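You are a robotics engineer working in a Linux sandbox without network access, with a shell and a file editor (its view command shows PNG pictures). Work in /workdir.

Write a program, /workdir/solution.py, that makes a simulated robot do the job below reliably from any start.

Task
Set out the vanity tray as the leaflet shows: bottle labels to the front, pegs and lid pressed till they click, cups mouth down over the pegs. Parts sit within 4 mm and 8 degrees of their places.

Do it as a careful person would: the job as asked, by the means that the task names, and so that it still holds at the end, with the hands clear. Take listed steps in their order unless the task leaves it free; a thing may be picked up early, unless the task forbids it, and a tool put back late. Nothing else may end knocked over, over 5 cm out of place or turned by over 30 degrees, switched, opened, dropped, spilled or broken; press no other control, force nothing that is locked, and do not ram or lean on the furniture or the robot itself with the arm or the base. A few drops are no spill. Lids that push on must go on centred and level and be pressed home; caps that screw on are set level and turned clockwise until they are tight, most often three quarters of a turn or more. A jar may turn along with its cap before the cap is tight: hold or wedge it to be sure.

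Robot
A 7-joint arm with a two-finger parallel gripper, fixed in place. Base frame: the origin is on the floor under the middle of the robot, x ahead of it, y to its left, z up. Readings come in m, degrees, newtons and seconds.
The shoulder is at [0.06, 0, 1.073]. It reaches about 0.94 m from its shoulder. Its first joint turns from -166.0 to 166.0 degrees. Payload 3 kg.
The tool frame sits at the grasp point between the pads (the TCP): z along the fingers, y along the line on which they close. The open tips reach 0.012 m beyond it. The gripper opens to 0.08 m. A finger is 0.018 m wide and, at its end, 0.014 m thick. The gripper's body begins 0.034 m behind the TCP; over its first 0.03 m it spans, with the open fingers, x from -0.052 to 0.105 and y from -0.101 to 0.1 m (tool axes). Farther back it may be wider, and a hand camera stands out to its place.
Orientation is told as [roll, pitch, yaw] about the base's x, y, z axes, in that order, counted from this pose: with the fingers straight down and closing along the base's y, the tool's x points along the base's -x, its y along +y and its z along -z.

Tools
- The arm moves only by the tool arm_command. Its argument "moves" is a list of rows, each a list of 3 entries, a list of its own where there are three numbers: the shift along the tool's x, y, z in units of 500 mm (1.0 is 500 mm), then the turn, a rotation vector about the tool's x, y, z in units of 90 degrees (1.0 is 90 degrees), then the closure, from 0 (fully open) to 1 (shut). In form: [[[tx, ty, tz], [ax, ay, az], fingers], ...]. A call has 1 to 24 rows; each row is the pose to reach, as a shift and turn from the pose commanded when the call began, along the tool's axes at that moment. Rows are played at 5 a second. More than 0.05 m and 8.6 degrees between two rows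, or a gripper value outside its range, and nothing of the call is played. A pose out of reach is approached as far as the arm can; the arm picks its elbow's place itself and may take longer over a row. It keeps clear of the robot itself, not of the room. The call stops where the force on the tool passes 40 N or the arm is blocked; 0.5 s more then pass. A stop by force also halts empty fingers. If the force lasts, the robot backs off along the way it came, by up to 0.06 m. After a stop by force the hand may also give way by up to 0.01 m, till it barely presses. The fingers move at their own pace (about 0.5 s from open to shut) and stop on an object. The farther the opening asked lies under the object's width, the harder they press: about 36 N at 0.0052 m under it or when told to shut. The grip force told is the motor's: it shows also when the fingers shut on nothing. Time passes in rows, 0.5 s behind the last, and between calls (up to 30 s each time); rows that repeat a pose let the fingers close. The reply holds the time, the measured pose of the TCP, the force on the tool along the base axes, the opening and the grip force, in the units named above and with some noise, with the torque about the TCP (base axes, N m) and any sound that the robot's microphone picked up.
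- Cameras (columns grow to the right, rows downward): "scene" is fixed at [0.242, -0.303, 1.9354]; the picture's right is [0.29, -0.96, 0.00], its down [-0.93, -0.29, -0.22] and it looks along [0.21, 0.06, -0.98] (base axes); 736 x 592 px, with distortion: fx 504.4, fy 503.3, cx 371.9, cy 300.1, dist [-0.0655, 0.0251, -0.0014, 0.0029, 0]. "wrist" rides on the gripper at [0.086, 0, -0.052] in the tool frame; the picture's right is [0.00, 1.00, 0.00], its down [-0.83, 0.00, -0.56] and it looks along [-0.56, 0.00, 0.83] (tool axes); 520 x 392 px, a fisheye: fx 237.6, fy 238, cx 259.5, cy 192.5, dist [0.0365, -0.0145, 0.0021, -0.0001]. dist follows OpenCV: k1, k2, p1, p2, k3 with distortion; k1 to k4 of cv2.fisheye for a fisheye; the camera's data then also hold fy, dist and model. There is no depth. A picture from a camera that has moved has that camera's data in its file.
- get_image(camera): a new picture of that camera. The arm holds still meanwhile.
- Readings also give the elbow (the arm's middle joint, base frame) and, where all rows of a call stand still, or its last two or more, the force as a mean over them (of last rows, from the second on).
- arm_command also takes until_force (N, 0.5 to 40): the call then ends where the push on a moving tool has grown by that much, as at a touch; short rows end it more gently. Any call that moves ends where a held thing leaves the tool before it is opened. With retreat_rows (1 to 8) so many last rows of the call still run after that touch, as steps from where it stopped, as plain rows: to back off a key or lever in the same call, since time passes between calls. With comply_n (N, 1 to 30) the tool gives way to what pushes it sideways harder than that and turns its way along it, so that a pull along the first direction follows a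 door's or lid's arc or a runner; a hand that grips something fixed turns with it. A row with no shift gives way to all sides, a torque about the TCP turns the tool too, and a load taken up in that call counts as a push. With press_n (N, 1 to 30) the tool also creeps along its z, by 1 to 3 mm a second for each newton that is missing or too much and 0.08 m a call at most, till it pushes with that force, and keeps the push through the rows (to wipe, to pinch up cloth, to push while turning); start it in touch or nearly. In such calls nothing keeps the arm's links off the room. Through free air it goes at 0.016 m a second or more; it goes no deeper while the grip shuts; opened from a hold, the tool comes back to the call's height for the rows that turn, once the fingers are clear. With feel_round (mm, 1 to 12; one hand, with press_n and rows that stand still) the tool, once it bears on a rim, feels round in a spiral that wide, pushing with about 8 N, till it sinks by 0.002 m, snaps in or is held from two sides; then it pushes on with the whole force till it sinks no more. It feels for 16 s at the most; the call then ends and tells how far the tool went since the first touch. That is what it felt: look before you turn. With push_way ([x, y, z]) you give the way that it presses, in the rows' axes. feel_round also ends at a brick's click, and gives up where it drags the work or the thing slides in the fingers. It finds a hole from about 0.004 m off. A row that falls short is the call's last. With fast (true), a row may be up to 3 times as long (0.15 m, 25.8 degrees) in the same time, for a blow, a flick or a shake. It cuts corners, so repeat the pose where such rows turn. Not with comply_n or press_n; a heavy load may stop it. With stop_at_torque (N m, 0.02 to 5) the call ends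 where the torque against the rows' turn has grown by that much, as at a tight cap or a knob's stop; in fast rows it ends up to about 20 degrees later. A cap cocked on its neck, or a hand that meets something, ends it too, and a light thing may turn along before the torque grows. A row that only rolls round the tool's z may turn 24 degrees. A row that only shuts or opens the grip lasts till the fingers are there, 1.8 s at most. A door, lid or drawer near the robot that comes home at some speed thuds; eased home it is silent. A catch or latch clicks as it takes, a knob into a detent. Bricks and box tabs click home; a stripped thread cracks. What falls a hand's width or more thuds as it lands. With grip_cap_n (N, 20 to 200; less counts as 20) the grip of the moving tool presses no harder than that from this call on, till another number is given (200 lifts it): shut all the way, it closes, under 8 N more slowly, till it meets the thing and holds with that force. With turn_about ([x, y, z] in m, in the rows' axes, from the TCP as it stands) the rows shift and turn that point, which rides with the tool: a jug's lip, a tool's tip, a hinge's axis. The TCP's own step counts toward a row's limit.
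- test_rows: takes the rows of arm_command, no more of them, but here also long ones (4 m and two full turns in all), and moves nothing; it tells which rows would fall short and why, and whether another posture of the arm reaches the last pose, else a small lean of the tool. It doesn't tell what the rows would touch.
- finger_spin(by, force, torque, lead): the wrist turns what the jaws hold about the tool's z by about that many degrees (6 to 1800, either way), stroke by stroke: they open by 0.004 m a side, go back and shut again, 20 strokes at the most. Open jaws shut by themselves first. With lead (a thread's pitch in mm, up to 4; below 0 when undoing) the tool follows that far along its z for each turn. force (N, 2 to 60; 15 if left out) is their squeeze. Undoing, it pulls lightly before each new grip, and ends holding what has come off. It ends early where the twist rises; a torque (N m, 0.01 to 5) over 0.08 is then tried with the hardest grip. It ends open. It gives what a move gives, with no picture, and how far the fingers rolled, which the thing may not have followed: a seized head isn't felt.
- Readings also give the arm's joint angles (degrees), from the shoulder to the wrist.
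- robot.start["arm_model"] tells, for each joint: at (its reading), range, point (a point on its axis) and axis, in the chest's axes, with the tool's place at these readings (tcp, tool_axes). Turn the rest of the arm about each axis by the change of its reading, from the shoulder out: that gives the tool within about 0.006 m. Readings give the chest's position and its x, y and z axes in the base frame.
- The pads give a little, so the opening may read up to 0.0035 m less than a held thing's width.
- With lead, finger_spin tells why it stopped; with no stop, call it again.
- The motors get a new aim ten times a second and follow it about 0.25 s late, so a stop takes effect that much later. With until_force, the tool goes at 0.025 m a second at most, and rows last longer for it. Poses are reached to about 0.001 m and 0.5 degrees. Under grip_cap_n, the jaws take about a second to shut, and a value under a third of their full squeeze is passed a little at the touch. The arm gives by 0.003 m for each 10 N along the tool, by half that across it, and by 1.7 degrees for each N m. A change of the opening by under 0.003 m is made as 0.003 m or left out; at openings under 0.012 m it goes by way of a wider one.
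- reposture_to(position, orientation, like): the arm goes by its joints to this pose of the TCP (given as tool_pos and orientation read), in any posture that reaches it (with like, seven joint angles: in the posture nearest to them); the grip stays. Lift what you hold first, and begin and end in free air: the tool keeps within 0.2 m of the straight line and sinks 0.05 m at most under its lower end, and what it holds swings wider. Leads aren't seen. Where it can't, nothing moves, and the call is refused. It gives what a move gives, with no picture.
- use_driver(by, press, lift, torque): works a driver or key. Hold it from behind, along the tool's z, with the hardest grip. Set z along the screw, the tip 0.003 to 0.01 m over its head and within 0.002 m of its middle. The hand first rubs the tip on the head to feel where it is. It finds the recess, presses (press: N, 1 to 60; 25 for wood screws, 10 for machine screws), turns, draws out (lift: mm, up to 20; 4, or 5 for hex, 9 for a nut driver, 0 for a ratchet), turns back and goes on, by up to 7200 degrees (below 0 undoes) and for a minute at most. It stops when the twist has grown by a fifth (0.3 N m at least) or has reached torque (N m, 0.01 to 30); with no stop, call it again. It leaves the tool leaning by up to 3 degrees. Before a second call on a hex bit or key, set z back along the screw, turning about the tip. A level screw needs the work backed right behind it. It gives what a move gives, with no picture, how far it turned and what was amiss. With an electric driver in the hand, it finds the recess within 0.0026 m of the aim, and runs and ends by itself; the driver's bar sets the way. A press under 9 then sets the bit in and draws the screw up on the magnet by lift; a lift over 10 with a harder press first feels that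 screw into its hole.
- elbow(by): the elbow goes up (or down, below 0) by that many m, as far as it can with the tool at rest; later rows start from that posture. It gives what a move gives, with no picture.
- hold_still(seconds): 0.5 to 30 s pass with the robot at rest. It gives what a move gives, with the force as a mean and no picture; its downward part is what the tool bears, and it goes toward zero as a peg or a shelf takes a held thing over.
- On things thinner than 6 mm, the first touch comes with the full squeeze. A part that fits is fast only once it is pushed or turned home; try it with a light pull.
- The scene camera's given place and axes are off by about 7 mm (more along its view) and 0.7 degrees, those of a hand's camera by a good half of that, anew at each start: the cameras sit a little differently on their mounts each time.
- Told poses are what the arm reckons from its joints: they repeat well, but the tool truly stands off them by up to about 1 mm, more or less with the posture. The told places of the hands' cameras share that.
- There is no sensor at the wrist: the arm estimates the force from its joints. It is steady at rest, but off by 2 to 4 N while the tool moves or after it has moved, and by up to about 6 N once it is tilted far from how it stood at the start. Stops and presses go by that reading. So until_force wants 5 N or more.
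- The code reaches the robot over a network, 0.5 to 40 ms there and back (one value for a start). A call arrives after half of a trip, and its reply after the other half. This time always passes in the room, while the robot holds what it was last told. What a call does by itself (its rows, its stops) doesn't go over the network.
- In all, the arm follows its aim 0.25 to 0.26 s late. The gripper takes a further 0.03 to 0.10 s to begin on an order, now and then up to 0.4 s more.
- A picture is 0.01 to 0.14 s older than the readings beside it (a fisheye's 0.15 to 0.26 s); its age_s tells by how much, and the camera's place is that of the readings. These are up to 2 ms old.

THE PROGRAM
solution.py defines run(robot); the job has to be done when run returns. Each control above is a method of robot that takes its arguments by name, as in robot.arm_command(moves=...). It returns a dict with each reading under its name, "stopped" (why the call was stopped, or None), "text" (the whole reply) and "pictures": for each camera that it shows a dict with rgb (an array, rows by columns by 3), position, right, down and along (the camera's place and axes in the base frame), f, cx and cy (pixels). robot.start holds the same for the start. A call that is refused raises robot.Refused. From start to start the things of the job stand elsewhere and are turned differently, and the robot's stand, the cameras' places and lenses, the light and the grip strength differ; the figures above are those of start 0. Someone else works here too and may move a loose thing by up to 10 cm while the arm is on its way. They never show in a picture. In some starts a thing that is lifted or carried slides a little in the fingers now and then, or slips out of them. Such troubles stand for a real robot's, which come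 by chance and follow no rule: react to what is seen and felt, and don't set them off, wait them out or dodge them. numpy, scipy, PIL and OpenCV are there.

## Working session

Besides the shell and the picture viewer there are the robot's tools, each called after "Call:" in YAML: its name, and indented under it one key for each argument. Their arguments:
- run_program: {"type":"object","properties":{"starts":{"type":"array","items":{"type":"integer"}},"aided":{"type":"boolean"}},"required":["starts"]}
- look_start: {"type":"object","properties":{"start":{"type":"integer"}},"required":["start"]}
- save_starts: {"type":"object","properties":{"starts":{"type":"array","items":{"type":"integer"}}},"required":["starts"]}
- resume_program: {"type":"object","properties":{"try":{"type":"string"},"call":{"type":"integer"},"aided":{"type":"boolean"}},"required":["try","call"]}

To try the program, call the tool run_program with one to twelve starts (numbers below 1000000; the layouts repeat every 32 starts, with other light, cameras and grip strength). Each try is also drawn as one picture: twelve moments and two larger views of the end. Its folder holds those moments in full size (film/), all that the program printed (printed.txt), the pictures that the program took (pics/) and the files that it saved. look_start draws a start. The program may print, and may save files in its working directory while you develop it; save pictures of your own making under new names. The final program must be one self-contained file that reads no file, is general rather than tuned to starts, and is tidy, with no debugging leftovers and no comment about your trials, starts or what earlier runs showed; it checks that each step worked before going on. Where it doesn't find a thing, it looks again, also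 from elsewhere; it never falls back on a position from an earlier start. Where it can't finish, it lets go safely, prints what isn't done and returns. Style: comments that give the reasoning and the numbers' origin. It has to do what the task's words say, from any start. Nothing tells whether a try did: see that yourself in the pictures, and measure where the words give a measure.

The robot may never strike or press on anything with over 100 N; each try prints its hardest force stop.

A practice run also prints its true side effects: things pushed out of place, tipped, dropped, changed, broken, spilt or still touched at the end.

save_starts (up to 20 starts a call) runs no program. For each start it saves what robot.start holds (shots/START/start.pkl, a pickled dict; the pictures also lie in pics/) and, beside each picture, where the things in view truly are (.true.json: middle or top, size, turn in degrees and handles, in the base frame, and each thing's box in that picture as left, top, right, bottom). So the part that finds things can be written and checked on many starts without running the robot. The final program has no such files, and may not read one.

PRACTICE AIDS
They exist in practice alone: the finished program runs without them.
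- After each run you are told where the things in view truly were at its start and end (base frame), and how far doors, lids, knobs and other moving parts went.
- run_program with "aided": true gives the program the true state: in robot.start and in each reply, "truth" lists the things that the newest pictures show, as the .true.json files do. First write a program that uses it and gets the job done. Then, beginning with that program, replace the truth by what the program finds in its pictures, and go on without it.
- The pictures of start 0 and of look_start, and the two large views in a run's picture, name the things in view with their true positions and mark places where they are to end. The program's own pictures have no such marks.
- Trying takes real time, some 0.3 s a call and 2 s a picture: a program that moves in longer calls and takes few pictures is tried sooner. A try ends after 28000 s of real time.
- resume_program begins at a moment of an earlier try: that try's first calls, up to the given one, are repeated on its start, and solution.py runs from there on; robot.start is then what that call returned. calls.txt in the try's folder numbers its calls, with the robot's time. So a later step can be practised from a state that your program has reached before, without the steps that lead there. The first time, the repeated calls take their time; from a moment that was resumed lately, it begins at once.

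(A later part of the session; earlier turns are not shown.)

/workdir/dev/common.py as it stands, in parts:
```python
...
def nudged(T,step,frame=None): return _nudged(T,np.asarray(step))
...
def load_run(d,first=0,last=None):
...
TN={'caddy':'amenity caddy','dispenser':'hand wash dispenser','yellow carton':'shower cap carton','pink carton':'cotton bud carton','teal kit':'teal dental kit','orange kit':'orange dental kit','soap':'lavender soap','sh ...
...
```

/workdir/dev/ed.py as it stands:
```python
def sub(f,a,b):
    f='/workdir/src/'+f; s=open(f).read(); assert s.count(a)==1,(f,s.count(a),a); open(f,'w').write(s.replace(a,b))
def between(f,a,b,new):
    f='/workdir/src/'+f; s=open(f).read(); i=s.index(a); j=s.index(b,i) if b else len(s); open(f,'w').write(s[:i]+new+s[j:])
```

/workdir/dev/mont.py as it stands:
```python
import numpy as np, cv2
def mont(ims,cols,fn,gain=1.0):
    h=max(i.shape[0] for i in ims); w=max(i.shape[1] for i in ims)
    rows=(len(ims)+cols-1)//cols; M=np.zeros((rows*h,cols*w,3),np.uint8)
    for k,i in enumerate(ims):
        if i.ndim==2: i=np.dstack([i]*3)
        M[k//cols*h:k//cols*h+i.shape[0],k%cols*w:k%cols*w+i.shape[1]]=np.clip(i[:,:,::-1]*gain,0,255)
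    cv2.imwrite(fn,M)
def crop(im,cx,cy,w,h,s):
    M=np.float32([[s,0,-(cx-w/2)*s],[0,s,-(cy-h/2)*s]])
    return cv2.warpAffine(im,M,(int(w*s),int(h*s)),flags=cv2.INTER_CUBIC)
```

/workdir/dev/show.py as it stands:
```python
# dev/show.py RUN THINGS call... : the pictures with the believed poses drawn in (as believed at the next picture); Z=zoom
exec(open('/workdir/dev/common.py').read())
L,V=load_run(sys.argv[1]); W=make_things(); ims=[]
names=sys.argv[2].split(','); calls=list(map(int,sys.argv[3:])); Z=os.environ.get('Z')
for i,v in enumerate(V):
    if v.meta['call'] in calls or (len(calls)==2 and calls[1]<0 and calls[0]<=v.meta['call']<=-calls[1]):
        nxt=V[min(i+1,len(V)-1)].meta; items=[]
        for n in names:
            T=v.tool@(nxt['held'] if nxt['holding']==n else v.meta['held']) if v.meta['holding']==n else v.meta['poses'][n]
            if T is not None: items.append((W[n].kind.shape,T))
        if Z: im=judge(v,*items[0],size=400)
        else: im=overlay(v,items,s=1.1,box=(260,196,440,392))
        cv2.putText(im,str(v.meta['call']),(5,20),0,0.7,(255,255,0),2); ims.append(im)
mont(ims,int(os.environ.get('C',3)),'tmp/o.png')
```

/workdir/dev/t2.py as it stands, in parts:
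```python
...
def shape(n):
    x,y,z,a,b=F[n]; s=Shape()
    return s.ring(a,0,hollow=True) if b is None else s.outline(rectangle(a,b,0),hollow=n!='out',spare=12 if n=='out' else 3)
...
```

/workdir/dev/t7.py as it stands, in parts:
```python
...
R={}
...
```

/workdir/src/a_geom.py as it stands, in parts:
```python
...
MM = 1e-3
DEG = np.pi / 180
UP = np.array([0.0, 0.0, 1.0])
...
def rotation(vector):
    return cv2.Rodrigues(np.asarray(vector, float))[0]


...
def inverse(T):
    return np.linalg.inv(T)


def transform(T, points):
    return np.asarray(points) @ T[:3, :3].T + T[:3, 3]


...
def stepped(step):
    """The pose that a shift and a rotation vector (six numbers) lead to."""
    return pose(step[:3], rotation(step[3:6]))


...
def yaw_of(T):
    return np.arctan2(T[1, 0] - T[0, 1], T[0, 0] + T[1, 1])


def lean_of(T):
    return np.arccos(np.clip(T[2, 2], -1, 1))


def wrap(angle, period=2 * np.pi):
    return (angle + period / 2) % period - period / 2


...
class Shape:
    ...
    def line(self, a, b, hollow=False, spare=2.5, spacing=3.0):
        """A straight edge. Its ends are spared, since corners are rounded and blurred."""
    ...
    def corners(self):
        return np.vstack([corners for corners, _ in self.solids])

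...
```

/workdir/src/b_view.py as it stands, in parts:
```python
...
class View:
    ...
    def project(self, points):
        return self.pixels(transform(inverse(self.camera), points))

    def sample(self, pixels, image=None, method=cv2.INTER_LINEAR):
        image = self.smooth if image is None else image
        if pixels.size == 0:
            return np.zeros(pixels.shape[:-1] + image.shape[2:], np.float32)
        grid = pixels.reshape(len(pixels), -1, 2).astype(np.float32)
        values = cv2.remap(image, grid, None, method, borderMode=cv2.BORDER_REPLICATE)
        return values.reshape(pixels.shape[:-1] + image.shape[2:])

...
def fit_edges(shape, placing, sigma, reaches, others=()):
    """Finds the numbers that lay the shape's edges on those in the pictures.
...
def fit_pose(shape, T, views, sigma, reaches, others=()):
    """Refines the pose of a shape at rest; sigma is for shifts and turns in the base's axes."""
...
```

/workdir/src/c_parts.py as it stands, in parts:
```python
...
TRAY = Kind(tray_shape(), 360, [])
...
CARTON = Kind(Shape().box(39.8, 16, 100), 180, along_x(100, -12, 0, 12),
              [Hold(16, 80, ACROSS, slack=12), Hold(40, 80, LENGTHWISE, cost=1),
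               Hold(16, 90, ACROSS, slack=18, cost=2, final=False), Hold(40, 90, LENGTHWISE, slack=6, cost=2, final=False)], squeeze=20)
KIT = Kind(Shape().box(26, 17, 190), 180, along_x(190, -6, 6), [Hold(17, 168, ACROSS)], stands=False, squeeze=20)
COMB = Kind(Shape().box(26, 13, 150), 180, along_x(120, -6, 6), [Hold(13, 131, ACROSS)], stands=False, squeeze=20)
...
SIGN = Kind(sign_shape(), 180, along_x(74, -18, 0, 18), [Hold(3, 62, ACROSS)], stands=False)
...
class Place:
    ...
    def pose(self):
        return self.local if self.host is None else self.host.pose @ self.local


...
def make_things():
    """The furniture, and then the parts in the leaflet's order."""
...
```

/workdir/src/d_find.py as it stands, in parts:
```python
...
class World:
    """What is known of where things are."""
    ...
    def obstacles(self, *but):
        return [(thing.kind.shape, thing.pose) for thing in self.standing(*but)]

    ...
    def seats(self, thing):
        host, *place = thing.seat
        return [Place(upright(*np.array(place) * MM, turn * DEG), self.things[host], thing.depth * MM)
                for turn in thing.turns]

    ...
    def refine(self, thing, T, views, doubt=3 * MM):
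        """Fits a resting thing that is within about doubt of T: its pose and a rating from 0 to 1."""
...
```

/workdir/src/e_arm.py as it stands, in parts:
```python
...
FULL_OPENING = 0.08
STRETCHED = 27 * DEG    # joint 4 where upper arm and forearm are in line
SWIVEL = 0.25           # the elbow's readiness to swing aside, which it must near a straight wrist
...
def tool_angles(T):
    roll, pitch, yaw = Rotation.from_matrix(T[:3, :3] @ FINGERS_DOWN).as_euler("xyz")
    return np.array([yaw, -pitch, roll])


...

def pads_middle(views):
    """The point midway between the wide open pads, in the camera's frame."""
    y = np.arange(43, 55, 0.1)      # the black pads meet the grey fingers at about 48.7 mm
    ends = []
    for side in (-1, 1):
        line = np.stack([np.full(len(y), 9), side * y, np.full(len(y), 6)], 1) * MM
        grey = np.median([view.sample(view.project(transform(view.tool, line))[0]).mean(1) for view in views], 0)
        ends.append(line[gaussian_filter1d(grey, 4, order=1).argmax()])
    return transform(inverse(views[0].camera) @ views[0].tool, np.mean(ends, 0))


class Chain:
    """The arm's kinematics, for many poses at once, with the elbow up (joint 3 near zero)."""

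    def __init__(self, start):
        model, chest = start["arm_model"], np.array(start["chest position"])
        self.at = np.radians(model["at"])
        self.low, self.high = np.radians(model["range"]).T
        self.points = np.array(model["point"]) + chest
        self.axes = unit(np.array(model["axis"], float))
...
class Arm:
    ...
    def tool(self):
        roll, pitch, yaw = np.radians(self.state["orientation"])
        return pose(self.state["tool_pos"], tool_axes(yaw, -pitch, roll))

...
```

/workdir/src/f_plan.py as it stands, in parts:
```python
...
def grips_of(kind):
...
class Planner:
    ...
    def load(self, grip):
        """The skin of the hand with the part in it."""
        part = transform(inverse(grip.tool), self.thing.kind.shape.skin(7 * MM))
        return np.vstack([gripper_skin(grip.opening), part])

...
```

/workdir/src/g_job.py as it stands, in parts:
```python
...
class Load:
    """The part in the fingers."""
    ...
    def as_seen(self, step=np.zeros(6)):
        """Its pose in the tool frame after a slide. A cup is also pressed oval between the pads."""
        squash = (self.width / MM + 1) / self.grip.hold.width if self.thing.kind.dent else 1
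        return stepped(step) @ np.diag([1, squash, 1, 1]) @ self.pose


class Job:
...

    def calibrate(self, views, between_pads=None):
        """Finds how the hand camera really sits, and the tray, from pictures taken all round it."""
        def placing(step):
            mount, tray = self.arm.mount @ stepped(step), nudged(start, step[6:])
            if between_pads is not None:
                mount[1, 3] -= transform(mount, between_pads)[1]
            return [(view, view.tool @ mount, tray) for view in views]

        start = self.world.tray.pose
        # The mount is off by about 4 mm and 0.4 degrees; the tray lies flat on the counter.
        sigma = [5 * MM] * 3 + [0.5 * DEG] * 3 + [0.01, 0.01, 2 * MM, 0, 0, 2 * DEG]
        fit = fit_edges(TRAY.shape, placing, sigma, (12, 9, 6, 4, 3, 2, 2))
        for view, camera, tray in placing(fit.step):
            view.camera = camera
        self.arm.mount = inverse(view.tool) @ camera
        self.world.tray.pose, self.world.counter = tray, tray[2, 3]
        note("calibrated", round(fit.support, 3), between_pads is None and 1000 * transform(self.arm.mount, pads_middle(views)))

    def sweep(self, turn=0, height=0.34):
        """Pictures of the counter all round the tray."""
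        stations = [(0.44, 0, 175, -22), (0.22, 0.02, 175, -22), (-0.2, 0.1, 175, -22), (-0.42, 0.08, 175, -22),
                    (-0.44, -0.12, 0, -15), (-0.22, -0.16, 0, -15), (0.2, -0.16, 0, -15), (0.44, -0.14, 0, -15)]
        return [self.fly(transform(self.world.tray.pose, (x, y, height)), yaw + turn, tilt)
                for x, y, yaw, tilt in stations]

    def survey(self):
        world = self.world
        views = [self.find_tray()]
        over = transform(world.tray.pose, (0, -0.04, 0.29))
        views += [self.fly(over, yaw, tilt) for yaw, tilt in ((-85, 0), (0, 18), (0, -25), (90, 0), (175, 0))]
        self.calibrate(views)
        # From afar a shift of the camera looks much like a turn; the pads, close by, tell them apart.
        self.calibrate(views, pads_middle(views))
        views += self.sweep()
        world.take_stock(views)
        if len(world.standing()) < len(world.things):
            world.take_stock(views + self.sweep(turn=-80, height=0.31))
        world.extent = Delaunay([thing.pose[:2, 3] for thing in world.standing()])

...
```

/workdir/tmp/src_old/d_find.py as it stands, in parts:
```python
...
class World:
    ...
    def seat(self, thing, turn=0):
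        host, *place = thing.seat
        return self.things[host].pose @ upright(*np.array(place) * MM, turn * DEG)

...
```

```bash
cd /workdir && cat > dev/rel.py <<'E'
# belief errors (believed - true, mm, in the tray's axes) of held part and of named things, at each picture while holding
exec(open('/workdir/dev/common.py').read())
np.set_printoptions(precision=1,suppress=True)
W=make_things(); d=sys.argv[1]; L=pickle.load(open(d+'/log.pkl','rb')); P=L['pics']; a,b=int(sys.argv[2]),int(sys.argv[3]); R=L['tray'][:3,:3]
def err(n,T,tr):
    c=W[n].kind.shape.corners(); mid=transform(T,(c.min(0)+c.max(0))/2)
    if n=='tray': ts=[t for t in tr if 'tray' in t['name']]
    else: ts=[t for t in tr if t['name']==TN.get(n)]
    if not ts: return n+' -'
    t=min(ts,key=lambda t:np.linalg.norm(mid-t['centre']))
    return '%s %s y%.1f t%d/%.1f'%(n,(mid-t['centre'])@R*1000,wrap(yaw_of(T)/DEG-t['yaw'],180),t['tilt'],lean_of(T)/DEG)
for m,nx in zip(P,P[1:]):
    if a<=m['call']<=b:
        out=[m['call']]
        if m['holding']: out.append(err(m['holding'],m['tool']@(nx['held'] if nx['holding']==m['holding'] else m['held']),m['truth']))
        for n in sys.argv[4:]: out.append(err(n,nx['poses'][n],m['truth']))
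        print(*out,sep=' | ')
E
python3 dev/rel.py runs/021_start32 185 300 caddy;python3 dev/rel.py runs/021_start32 345 420 caddy;  python3 dev/rel.py runs/021_start5 360 460 caddy; Z=1 C=4 python3 dev/show.py runs/021_start32 caddy 195 212 220 264 296 353 355 363
```

```text
186 | caddy [-0.5  1.9 -0.4] y-0.4 t0/0.2 | caddy [-0.7  1.7 -0.5] y-0.4 t0/0.0
190 | caddy [ 1.3  0.3 -0.4] y-0.3 t0/0.1 | caddy [-196.1 -195.   -61.5] y-89.4 t0/0.0
192 | caddy [ 0.8 -0.4 -0.7] y0.2 t0/0.1 | caddy [  2.4   0.5 -29.3] y0.2 t0/0.0
198 | caddy [1.6 0.7 0.1] y0.2 t0/0.0
201 | caddy [1.6 0.7 0.1] y0.2 t0/0.0
203 | caddy [1.6 0.7 0.1] y0.2 t0/0.0
207 | yellow carton [-4.  -0.2 -0.8] y0.0 t1/0.4 | caddy [1.6 0.7 0.1] y0.2 t0/0.0
210 | yellow carton [-3.6 -0.  -0.6] y0.2 t0/0.2 | caddy [1.6 0.7 0.1] y0.2 t0/0.0
212 | yellow carton [-3.2  0.1 -1.3] y0.1 t0/0.4 | caddy [2.  0.7 0.1] y0.3 t0/0.0
218 | yellow carton [-3.1  1.2 -0.5] y0.2 t1/0.2 | caddy [2.  0.7 0.1] y0.3 t0/0.0
220 | yellow carton [-2.7  0.7 -1.2] y0.1 t1/0.6 | caddy [2.3 0.8 0.1] y0.4 t0/0.0
262 | yellow carton [-2.6  0.3 -1.5] y0.1 t1/0.3 | caddy [2.3 0.8 0.1] y0.4 t0/0.0
264 | yellow carton [-2.7  0.7 -1.7] y-0.5 t1/0.2 | caddy [2.3 0.7 0.2] y0.4 t0/0.0
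296 | caddy [1.3 0.7 0.2] y-0.6 t0/0.0
300 | caddy [1.3 0.7 0.2] y-0.6 t0/0.0
346 | caddy [0.3 0.7 0.2] y-0.5 t0/0.0
350 | comb [-0.2 -1.1 -0.5] y0.2 t0/0.7 | caddy [0.3 0.7 0.2] y-0.5 t0/0.0
353 | comb [-1.8  0.3 -0.2] y-0.3 t1/0.4 | caddy [0.3 0.7 0.2] y-0.5 t0/0.0
355 | comb [-4.7 -0.1 -2.1] y-0.5 t1/1.8 | caddy [4.2 0.3 0.2] y-0.2 t0/0.0
361 | comb [-3.2  0.3 -2.1] y-0.1 t0/0.2 | caddy [2.2 0.3 0.2] y-0.2 t0/0.0
363 | comb [-3.9  0.5 -1.5] y-0.0 t0/1.1 | caddy [3.2 0.8 0.2] y-0.2 t0/0.0
405 | comb [-2.3  0.7 -2. ] y0.1 t1/0.2 | caddy [3.2 0.8 0.2] y-0.2 t0/0.0
407 | comb [-1.8  0.3 -2.5] y-0.1 t1/0.3 | caddy [2.7 0.4 0.2] y-0.2 t0/0.0
360 | caddy [ 0.5  0.1 -0.3] y-0.7 t0/0.0
364 | caddy [ 0.5  0.1 -0.3] y-0.7 t0/0.0
366 | caddy [ 0.5  0.1 -0.3] y-0.7 t0/0.0
370 | comb [ 0.3 -0.7 -0.4] y0.1 t1/0.9 | caddy [ 0.5  0.1 -0.3] y-0.7 t0/0.0
373 | comb [-1.2 -0.3 -0.9] y0.1 t1/0.4 | caddy [ 0.5  0.1 -0.3] y-0.7 t0/0.0
375 | comb [-3.4 -0.1 -2. ] y-0.1 t1/1.9 | caddy [ 0.4  0.1 -0.3] y-0.2 t0/0.0
383 | comb [-3.8  1.  -2.1] y-0.3 t2/0.4 | caddy [-0.3  0.8 -0.3] y-0.2 t0/0.0
385 | comb [-3.9  0.7 -1.6] y-0.3 t1/0.4 | caddy [-0.4  0.6 -0.3] y-0.2 t0/0.0
425 | comb [-3.4  0.7 -2.2] y0.1 t1/0.2 | caddy [-1.1 -0.1 -0.3] y-0.2 t0/0.0
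427 | comb [-4.   0.1 -2.1] y-0.5 t1/0.2 | caddy [ 0.3  0.2 -0.3] y-0.6 t0/0.0
456 | caddy [ 0.3  0.2 -0.3] y-0.6 t0/0.0
458 | caddy [ 0.3  0.2 -0.3] y-0.6 t0/0.0
460 | caddy [ 0.3  0.2 -0.3] y-0.6 t0/0.0
```

View /workdir/tmp/o.png

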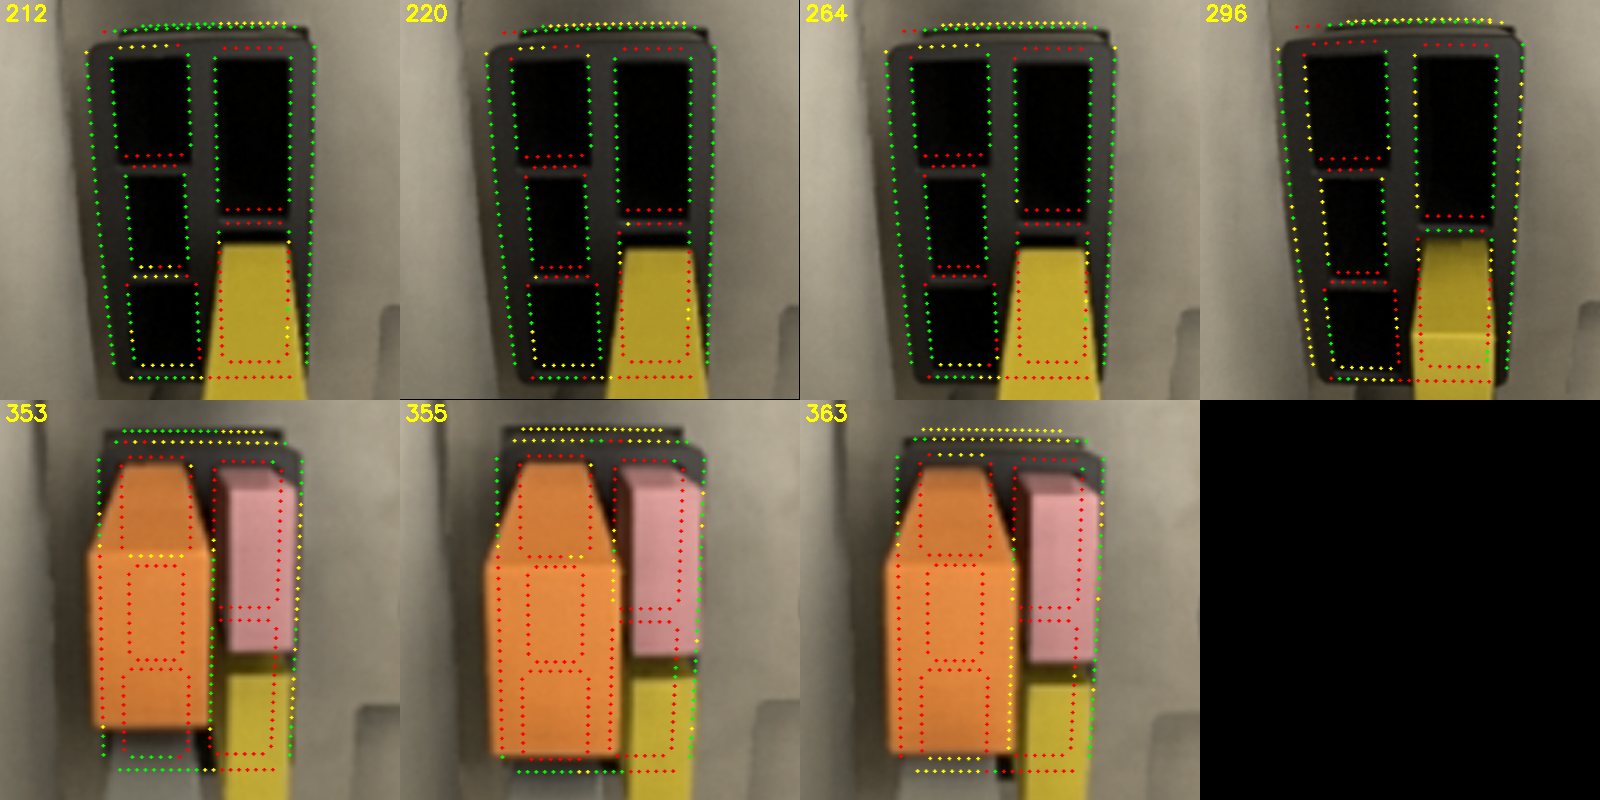

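```bash
cd /workdir && cat > dev/t20.py <<'E'
exec(open('/workdir/dev/common.py').read())
np.set_printoptions(precision=1,suppress=True)
note=lambda *a:None
class A: pass
ims=[]
def edge(V,line,sign):
    grey=np.median([v.sample(v.project(transform(v.tool,line*MM))[0]).mean(1) for v in V],0)
    return line[(sign*gaussian_filter1d(grey,4,order=1)).argmax()]
for d in sys.argv[1:]:
    L,V=load_run(d,0,6); j=Job.__new__(Job); j.arm=A(); j.arm.mount=L['mount']; j.world=World(); j.world.tray.pose=L['tray']
    j.calibrate(V); j.calibrate(V,pads_middle(V))
    t=np.arange(0,1,0.01)[:,None]; out=[]
    for s in(-1,1):
        out+=[abs(edge(V,np.array([9,43*s,6])+t*[0,12*s,0],1)[1]),edge(V,np.array([9,45*s,6])+t*[0,0,12],1)[2],edge(V,np.array([9,45*s,0])+t*[0,0,-14],1)[2]]
    print(d[5:],np.array(out),'cam',j.arm.mount[:3,3]*1000,'counter %.1f'%(j.world.counter*1000))
    if len(ims)<2:
        Y,Z=np.meshgrid(np.arange(30,62,0.08),np.arange(20,-20,-0.08)); v=V[1]
        ims.append(np.clip(v.sample(v.project(transform(v.tool,np.stack([0*Y+9,Y,Z],-1)*MM))[0],v.rgb,cv2.INTER_CUBIC)*1.3,0,255).astype(np.uint8))
mont(ims,2,'tmp/o.png')
E
python3 dev/t20.py runs/021_start* runs/013_start* runs/01[789]_* runs/020_* runs/008_start*
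```

```text
021_start1 [48.9  8.8 -8.8 48.9  8.8 -9.2] cam [ 86.4   1.5 -49.6] counter 739.6
021_start32 [48.2  7.1 -9.8 48.4  7.3 -9.9] cam [ 83.    0.6 -51.1] counter 739.1
021_start4 [49.   9.2 -8.8 49.   9.  -8.5] cam [ 79.6  -4.  -47.7] counter 738.9
021_start5 [48.9  8.5 -9.4 48.9  8.5 -9.2] cam [ 89.   -2.6 -55.4] counter 739.6
013_start0 [ 48.8   7.7 -10.2  48.8   7.7 -10.1] cam [ 89.1  -2.6 -58.3] counter 739.5
013_start1 [48.9  9.  -8.5 48.9  9.1 -9. ] cam [ 86.5   1.3 -49.2] counter 739.4
017_start0 [49.   8.5 -9.7 48.9  8.4 -9.5] cam [ 89.4  -2.4 -57.6] counter 739.3
018_start32 [ 48.5   7.2 -10.1  48.8   7.3 -10.2] cam [ 83.7   0.6 -51.3] counter 739.5
019_start32 [48.5  7.9 -9.2 48.6  8.2 -9.2] cam [ 83.5   0.5 -50.4] counter 738.4
020_start32 [48.4  7.3 -9.7 48.5  7.6 -9.7] cam [ 83.2   0.6 -50.9] counter 738.9
008_start1 [49.5  9.2 -9.1 49.6  9.6 -9.2] cam [ 87.5   1.6 -49.5] counter 739.8
008_start10 [48.2  7.9 -9.  48.2  7.9 -9.1] cam [ 83.2   0.3 -55.1] counter 739.7
008_start11 [48.   7.6 -9.2 48.   7.4 -9.5] cam [ 85.7   1.3 -54.8] counter 739.6
008_start2 [47.9  7.7 -9.  48.   8.  -9. ] cam [ 81.5  -1.6 -44.9] counter 740.0
008_start3 [ 48.6   7.7  -9.7  48.8   7.6 -10.1] cam [ 81.8   0.6 -52.5] counter 739.3
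008_start4 [48.9  9.  -8.8 48.9  8.9 -8.5] cam [ 79.6  -4.  -47.7] counter 739.1
008_start5 [48.5  8.4 -9.2 48.5  8.4 -9. ] cam [ 88.7  -3.2 -54.9] counter 739.2
008_start6 [48.4  8.  -9.4 48.4  8.  -9.8] cam [ 88.7   3.8 -61.5] counter 739.7
008_start8 [49.1  9.  -9.2 49.1  9.1 -8.8] cam [ 87.8  -3.  -54.6] counter 739.7
008_start9 [50.1 10.4 -8.8 50.1 10.7 -8.7] cam [ 93.1  -1.6 -48.9] counter 739.0
```

View /workdir/tmp/o.png

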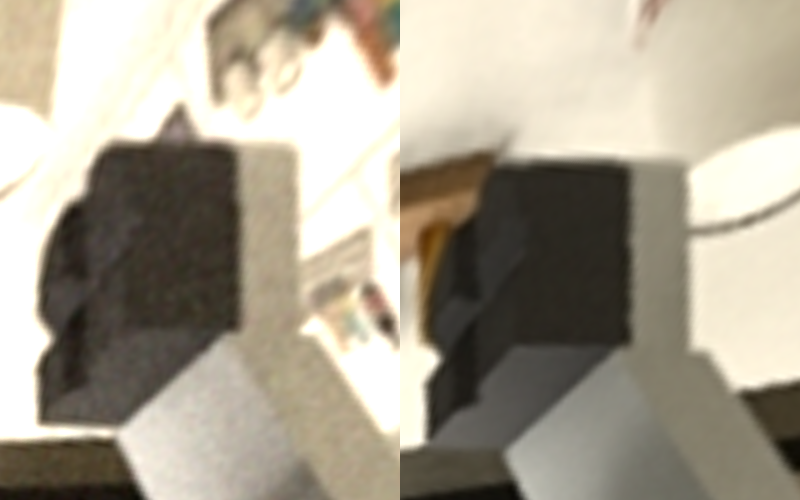

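```bash
cd /workdir && python3 - <<'E'
exec(open('dev/ed.py').read())
between('e_arm.py','def pads_middle(','class Chain:','''def place_by_pads(views):
    """The camera's place in the tool frame, from how the wide open pads look to it."""
    def end_of_black(start, way):
        line = (start + np.outer(np.arange(0, 12, 0.05), way)) * MM
        grey = np.median([view.sample(view.project(transform(view.tool, line))[0]).mean(1) for view in views], 0)
        return line[gaussian_filter1d(grey, 8, order=1).argmax()]

    left, right = (end_of_black((9, 43 * side, 0), (0, side, 0))[1] for side in (-1, 1))
    tip = np.mean([end_of_black((9, 45 * side, 3), (0, 0, 1))[2] for side in (-1, 1)])
    eye = transform(inverse(views[0].tool), views[0].eye)
    return PAD_TIPS + (eye - (PAD_TIPS[0], (left + right) / 2, tip)) * PAD_SPAN / (right - left)


''')
sub('e_arm.py','''STRETCHED =''','''# The open pads' black faces on the camera's side, as measured: the middle of their tips, and their span.
PAD_TIPS, PAD_SPAN = np.array([9, 0, 8.35]) * MM, 97.4 * MM
STRETCHED =''')
between('g_job.py','    def calibrate(self','    def sweep(','''    def calibrate(self, views, doubt):
        """Finds how the hand camera really sits, and the tray, from pictures taken all round it.
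        The camera is turned about the pads, and shifted by about doubt at most."""
        def placing(step):
            mount = pose(PAD_TIPS) @ stepped(step) @ pose(-PAD_TIPS) @ self.arm.mount
            return [(view, view.tool @ mount, nudged(start, step[6:])) for view in views]

        start = self.world.tray.pose
        sigma = [doubt] * 3 + [0.5 * DEG] * 3 + [0.01, 0.01, 2 * MM, 0, 0, 2 * DEG]     # the tray lies flat
        fit = fit_edges(TRAY.shape, placing, sigma, (12, 9, 6, 4, 3, 2, 2))
        for view, camera, tray in placing(fit.step):
            view.camera = camera
        self.arm.mount = inverse(view.tool) @ camera
        self.world.tray.pose, self.world.counter = tray, tray[2, 3]
        note("calibrated", round(fit.support, 3), 1000 * (place_by_pads(views) - self.arm.mount[:3, 3]))

''')
sub('g_job.py','''        self.calibrate(views)
        # From afar a shift of the camera looks much like a turn; the pads, close by, tell them apart.
        self.calibrate(views, pads_middle(views))
''','''        self.calibrate(views, 5 * MM)
        # From afar a shift of the camera looks much like a turn; the pads, close by, tell them apart.
        self.arm.mount[:3, 3] = place_by_pads(views)
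        self.calibrate(views, 0)
''')
E
cat > dev/t18.py <<'E'
exec(open('/workdir/dev/common.py').read())
np.set_printoptions(precision=1,suppress=True)
class A: pass
def note(*a): print(a[1],end=' ')
for d in sys.argv[1:]:
    L,V=load_run(d,0,6); j=Job.__new__(Job); j.arm=A(); j.arm.mount=L['mount']; j.world=World(); j.world.tray.pose=L['tray']
    print(d[5:].ljust(12),end=' '); j.calibrate(V,5*MM); a=j.arm.mount.copy(); c=j.world.counter; j.arm.mount[:3,3]=place_by_pads(V); j.calibrate(V,0); m=j.arm.mount
    print(1000*a[:3,3],1000*m[:3,3],(Rotation.from_matrix(m[:3,:3]@Rotation.from_euler('zy',[90,-34],degrees=True).as_matrix().T).as_rotvec()/DEG).round(2).tolist(),'%.1f %.1f'%(c*1000,j.world.counter*1000),1000*(place_by_pads(V)-m[:3,3]))
E
python3 dev/t18.py runs/013_start0 runs/017_start0 runs/0{08,13,21}_start1 runs/0{18,19,20,21}_start32 runs/0{08,21}_start4 runs/0{08,21}_start5 runs/008_start{2,3,6,8,9,10,11} 2>&1
```

```text
013_start0   0.97 0.972 [ 89.6  -1.4 -58. ] [ 88.7  -2.5 -57.5] [0.07, 0.1, -0.49] 739.7 738.8 [ 0. -0. -0.]
017_start0   0.979 0.978 [ 89.5  -1.8 -57.5] [ 88.7  -2.3 -57.4] [0.08, 0.09, -0.37] 739.4 739.0 [ 0. -0. -0.]
008_start1   0.977 0.972 [ 86.8   0.1 -49.6] [ 85.7   1.5 -49.8] [0.17, -0.17, -0.09] 740.0 739.9 [ 0. -0. -0.]
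013_start1   0.979 0.978 [ 86.6   1.6 -49.2] [ 85.8   1.1 -49.7] [-0.11, -0.25, -0.13] 739.4 739.7 [ 0.  0. -0.]
021_start1   0.982 0.982 [ 86.5   1.7 -49.5] [ 85.8   1.3 -49.7] [-0.09, -0.21, -0.05] 739.6 739.6 [ 0. -0. -0.]
018_start32  0.975 0.959 [ 84.5   2.3 -50.8] [ 83.6   0.5 -50.1] [-0.11, -0.45, 0.05] 739.7 738.5 [-0.  -0.1 -0. ]
019_start32  0.968 0.937 [ 84.4   3.  -50. ] [ 83.5   0.5 -50.2] [-0.12, -0.4, 0.03] 738.9 738.2 [ 0.  -0.  -0.1]
020_start32  0.97 0.969 [ 83.9   2.2 -50.6] [ 83.6   0.6 -50.2] [-0.1, -0.43, 0.08] 739.2 738.4 [0. 0. 0.]
021_start32  0.975 0.932 [ 83.9   2.9 -50.6] [ 83.6   0.6 -50.1] [-0.12, -0.47, 0.08] 739.4 738.6 [-0. -0. -0.]
008_start4   0.987 0.988 [ 79.6  -4.4 -47.7] [ 79.   -4.  -48.1] [-0.15, 0.65, 0.41] 739.1 739.3 [ 0. -0. -0.]
021_start4   0.989 0.989 [ 79.7  -3.5 -47.7] [ 79.   -4.  -48.2] [-0.21, 0.68, 0.44] 738.9 739.2 [-0. -0. -0.]
008_start5   0.983 0.979 [ 88.8  -2.4 -54.9] [ 88.7  -3.1 -55. ] [-0.36, -0.47, -0.23] 739.2 739.3 [ 0.   0.  -0.1]
021_start5   0.974 0.972 [ 89.1  -2.3 -55.4] [ 88.5  -2.5 -55.3] [-0.22, -0.23, 0.01] 739.6 739.5 [0. 0. 0.]
008_start2   0.976 0.973 [ 81.6  -2.1 -44.9] [ 82.5  -1.7 -44.7] [0.02, -0.4, 0.04] 740.0 740.1 [-0. -0.  0.]
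008_start3   0.977 0.97 [ 82.5   2.5 -52.1] [ 81.6   0.6 -51.6] [-0.35, 0.01, -0.31] 739.4 738.5 [ 0.  -0.1  0. ]
008_start6   0.983 0.983 [ 88.8   3.2 -61.4] [ 89.    3.7 -61.4] [0.03, -0.07, -0.38] 739.6 739.7 [-0.  0.  0.]
008_start8   0.943 0.936 [ 87.8  -2.2 -54.7] [ 86.9  -3.  -55. ] [0.09, 0.13, -0.43] 739.7 739.7 [ 0.1  0.1 -0.1]
008_start9   0.976 0.97 [ 93.  -2. -49.] [ 90.   -1.7 -50. ] [0.09, -0.16, -0.08] 739.1 739.1 [ 0.2  0.1 -0.1]
008_start10  0.99 0.985 [ 83.7   1.4 -54.8] [ 84.    0.3 -55. ] [-0.03, -0.29, -0.32] 739.5 739.8 [ 0. -0.  0.]
008_start11  0.986 0.985 [ 85.7   1.6 -54.7] [ 86.6   1.2 -54.3] [0.55, -0.04, -0.12] 739.6 739.4 [-0. -0.  0.]
```

```bash
cd /workdir && cat > dev/carry.py <<'E'
# offline replay of carries: list of dicts with the views, recalibrated
class A: pass
def recal(d):
    L,V=load_run(d); j=Job.__new__(Job); j.arm=A(); j.arm.mount=L['mount'].copy(); j.world=World(); j.world.tray.pose=L['tray']
    j.calibrate(V[:6],5*MM); j.arm.mount[:3,3]=place_by_pads(V[:6]); j.calibrate(V[:6],0)
    for v in V: v.camera=v.tool@j.arm.mount
    return L,V,j.world
def carries(V):
    out=[]
    for i,v in enumerate(V[:-3]):
        n=v.meta['holding']
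        if n and V[i-1].meta['holding']!=n and V[i+1].meta['holding']==n==V[i+2].meta['holding']:
            k=i
            while V[k].meta['holding']==n: k+=1
            out.append(dict(name=n,hover=V[i-2:i] if np.linalg.norm(V[i-2].tool[:2,3]-V[i-1].tool[:2,3])<0.006 else V[i-1:i],closed=v,gauge=V[i+1:i+3],after=V[k],all=V[i+1:k]))
    return out
def set_world(W,v,carried=None):
    for k,p in v.meta['poses'].items(): W.things[k].pose=p
    W.carried=carried and W.things[carried]
def terr(th,T,v):
    c=th.kind.shape.corners(); mid=transform(T,(c.min(0)+c.max(0))/2)
    ts=[t for t in v.meta['truth'] if t['name']==TN.get(th.name) or (th.name=='tray' and 'tray' in t['name'])]
    if not ts: return np.full(3,np.nan)
    t=min(ts,key=lambda t:np.linalg.norm(mid-t['centre'])); return (mid-t['centre'])*1000
def axes_of(v): return rotation(tool_angles(v.tool)[0]*UP)@np.diag([-1.,1,1])
E
cat > dev/t21.py <<'E'
exec(open('/workdir/dev/common.py').read()); exec(open('/workdir/dev/carry.py').read())
np.set_printoptions(precision=1,suppress=True)
note=lambda *a:None
import collections; R=collections.defaultdict(list)
for d in sys.argv[1:]:
    L,V,W=recal(d); seen=set()
    for c in carries(V):
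        th=W.things[c['name']]; kind=th.kind; cl=c['closed']; g=c['gauge']
        if kind is SIGN or th.name in seen: continue
        set_world(W,cl); host=W.things[th.seat[0]]
        if np.linalg.norm(transform(g[1].tool@g[1].meta['held'],np.zeros(3))[:2]-W.seats(th)[0].pose[:2,3])>0.006: continue
        seen.add(th.name)
        T,_=W.refine(th,th.pose,c['hover']); grip=min(grips_of(kind),key=lambda gr:np.abs(gr.tool@cl.meta['held']-np.eye(4)).sum())
        miss=inverse(cl.tool)@T@grip.tool
        load=Load(th,grip,stepped([miss[0,3],0,miss[2,3],0,miss[0,2],0])@inverse(grip.tool),cl.meta['width'],None,None); W.carried=th
        poses=[load.pose]
        s=cl.tool@load.as_seen(); T,fit=fit_pose(kind.shape,s,[cl],[MM,MM,.3*MM,.3*DEG,.3*DEG,.2*DEG],(5,3,2,2),W.obstacles())
        load.pose=inverse(cl.tool)@T@inverse(s)@cl.tool@load.pose; poses.append(load.pose)
        set_world(W,g[0],th.name)
        f=fit_edges(kind.shape,lambda st:[(v,v.camera,v.tool@load.as_seen(st)) for v in g],np.array([.7,.3,.3,.3,.5,.3])*np.repeat([MM,DEG],3),(3,2,2),W.obstacles())
        load.pose=stepped(f.step)@load.pose; poses.append(load.pose)
        for v in g: v.own.append((kind.shape,v.tool@load.pose))
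        H,r=W.refine(host,host.pose,g,3*MM); Ht,_=W.refine(W.tray,W.tray.pose,g,1.5*MM)
        ax=axes_of(g[1]); et=terr(W.tray,Ht,g[1]); eh=terr(host,H,g[1])
        # the tray's error at the seat, not at its middle
        es=[(terr(th,g[1].tool@p,g[1])-eh)@ax for p in poses]
        R[th.name if kind in (CARTON,KIT,COMB) else kind].append((th.name,[e[0] for e in es],es[2][1],es[2][2],((eh-et)@ax)[0],f.support,lean_of(g[1].tool@load.pose)/DEG))
for k,rows in R.items():
    print(rows[0][0].ljust(13),'x hover/closed/gauge',*[np.array([r[1][i] for r in rows]) for i in range(3)],'y',np.array([r[2] for r in rows]),'host',np.array([r[4] for r in rows]) if rows[0][4] else '', 's%.2f'%min(r[5] for r in rows))
E
python3 dev/t21.py runs/021_start{1,4,5,32}
```

```text
left peg      x hover/closed/gauge [nan nan nan nan nan nan nan nan] [nan nan nan nan nan nan nan nan] [nan nan nan nan nan nan nan nan] y [nan nan nan nan nan nan nan nan] host [nan nan nan nan nan nan nan nan] s0.32
left cup      x hover/closed/gauge [nan nan nan nan nan nan nan nan] [nan nan nan nan nan nan nan nan] [nan nan nan nan nan nan nan nan] y [nan nan nan nan nan nan nan nan] host [nan nan nan nan nan nan nan nan] s0.56
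jar           x hover/closed/gauge [nan nan nan nan] [nan nan nan nan] [nan nan nan nan] y [nan nan nan nan] host [nan nan nan nan] s0.68
lid           x hover/closed/gauge [nan nan nan nan] [nan nan nan nan] [nan nan nan nan] y [nan nan nan nan] host [nan nan nan nan] s0.41
caddy         x hover/closed/gauge [nan nan nan nan] [nan nan nan nan] [nan nan nan nan] y [nan nan nan nan] host [nan nan nan nan] s0.63
yellow carton x hover/closed/gauge [-0.1 -0.1 -0.4 -1.3] [-1.3 -2.6 -2.1 -2.2] [-1.5 -2.3 -1.3 -2.1] y [-0.4  0.2 -0.3  0.5] host [nan nan nan nan] s0.85
pink carton   x hover/closed/gauge [-0.9 -0.5 -0.6 -1.4] [-2.4 -2.7 -1.8 -2.2] [-1.9 -2.2 -1.9 -1.9] y [-0.1 -0.2  0.2  0.1] host [nan nan nan nan] s0.78
orange kit    x hover/closed/gauge [-0.  -0.6  0.4 -0.6] [-1.3 -1.9 -0.4 -1.4] [-1.9 -1.2 -0.2 -1.6] y [-0.8 -0.6  0.5 -0.6] host [nan nan nan nan] s0.90
comb          x hover/closed/gauge [-0.4  0.  -0.9 -5.5] [-0.9 -0.9 -0.9 -5.5] [-0.6 -0.1 -1.1 -5.8] y [-0.6  0.5 -0.3  0.2] host [nan nan nan nan] s0.56
teal kit      x hover/closed/gauge [ 1.  -1.5  0.6  3.3] [-0.8 -3.1 -0.8  2.1] [-0.5 -2.  -0.3  2.5] y [-0.4 -0.   0.5  0.6] host [nan nan nan nan] s0.89
dispenser     x hover/closed/gauge [nan nan nan nan] [nan nan nan nan] [nan nan nan nan] y [nan nan nan nan] host [nan nan nan nan] s0.50
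dish          x hover/closed/gauge [nan nan nan nan] [nan nan nan nan] [nan nan nan nan] y [nan nan nan nan] host [nan nan nan nan] s0.58
soap          x hover/closed/gauge [-2.8 -2.4 -0.1  1.7] [-4.1 -2.8 -1.   0.4] [-4.1 -2.7 -0.5  0.5] y [-1.5  0.5 -0.  -0.7] host [nan nan nan nan] s0.19
shampoo       x hover/closed/gauge [nan nan nan nan nan nan nan nan nan nan nan nan nan nan nan nan] [nan nan nan nan nan nan nan nan nan nan nan nan nan nan nan nan] [nan nan nan nan nan nan nan nan nan nan nan nan nan nan nan nan] y [nan nan nan nan nan nan nan nan nan nan nan nan nan nan nan nan] host [nan nan nan nan nan nan nan nan nan nan nan nan nan nan nan nan] s0.60
```

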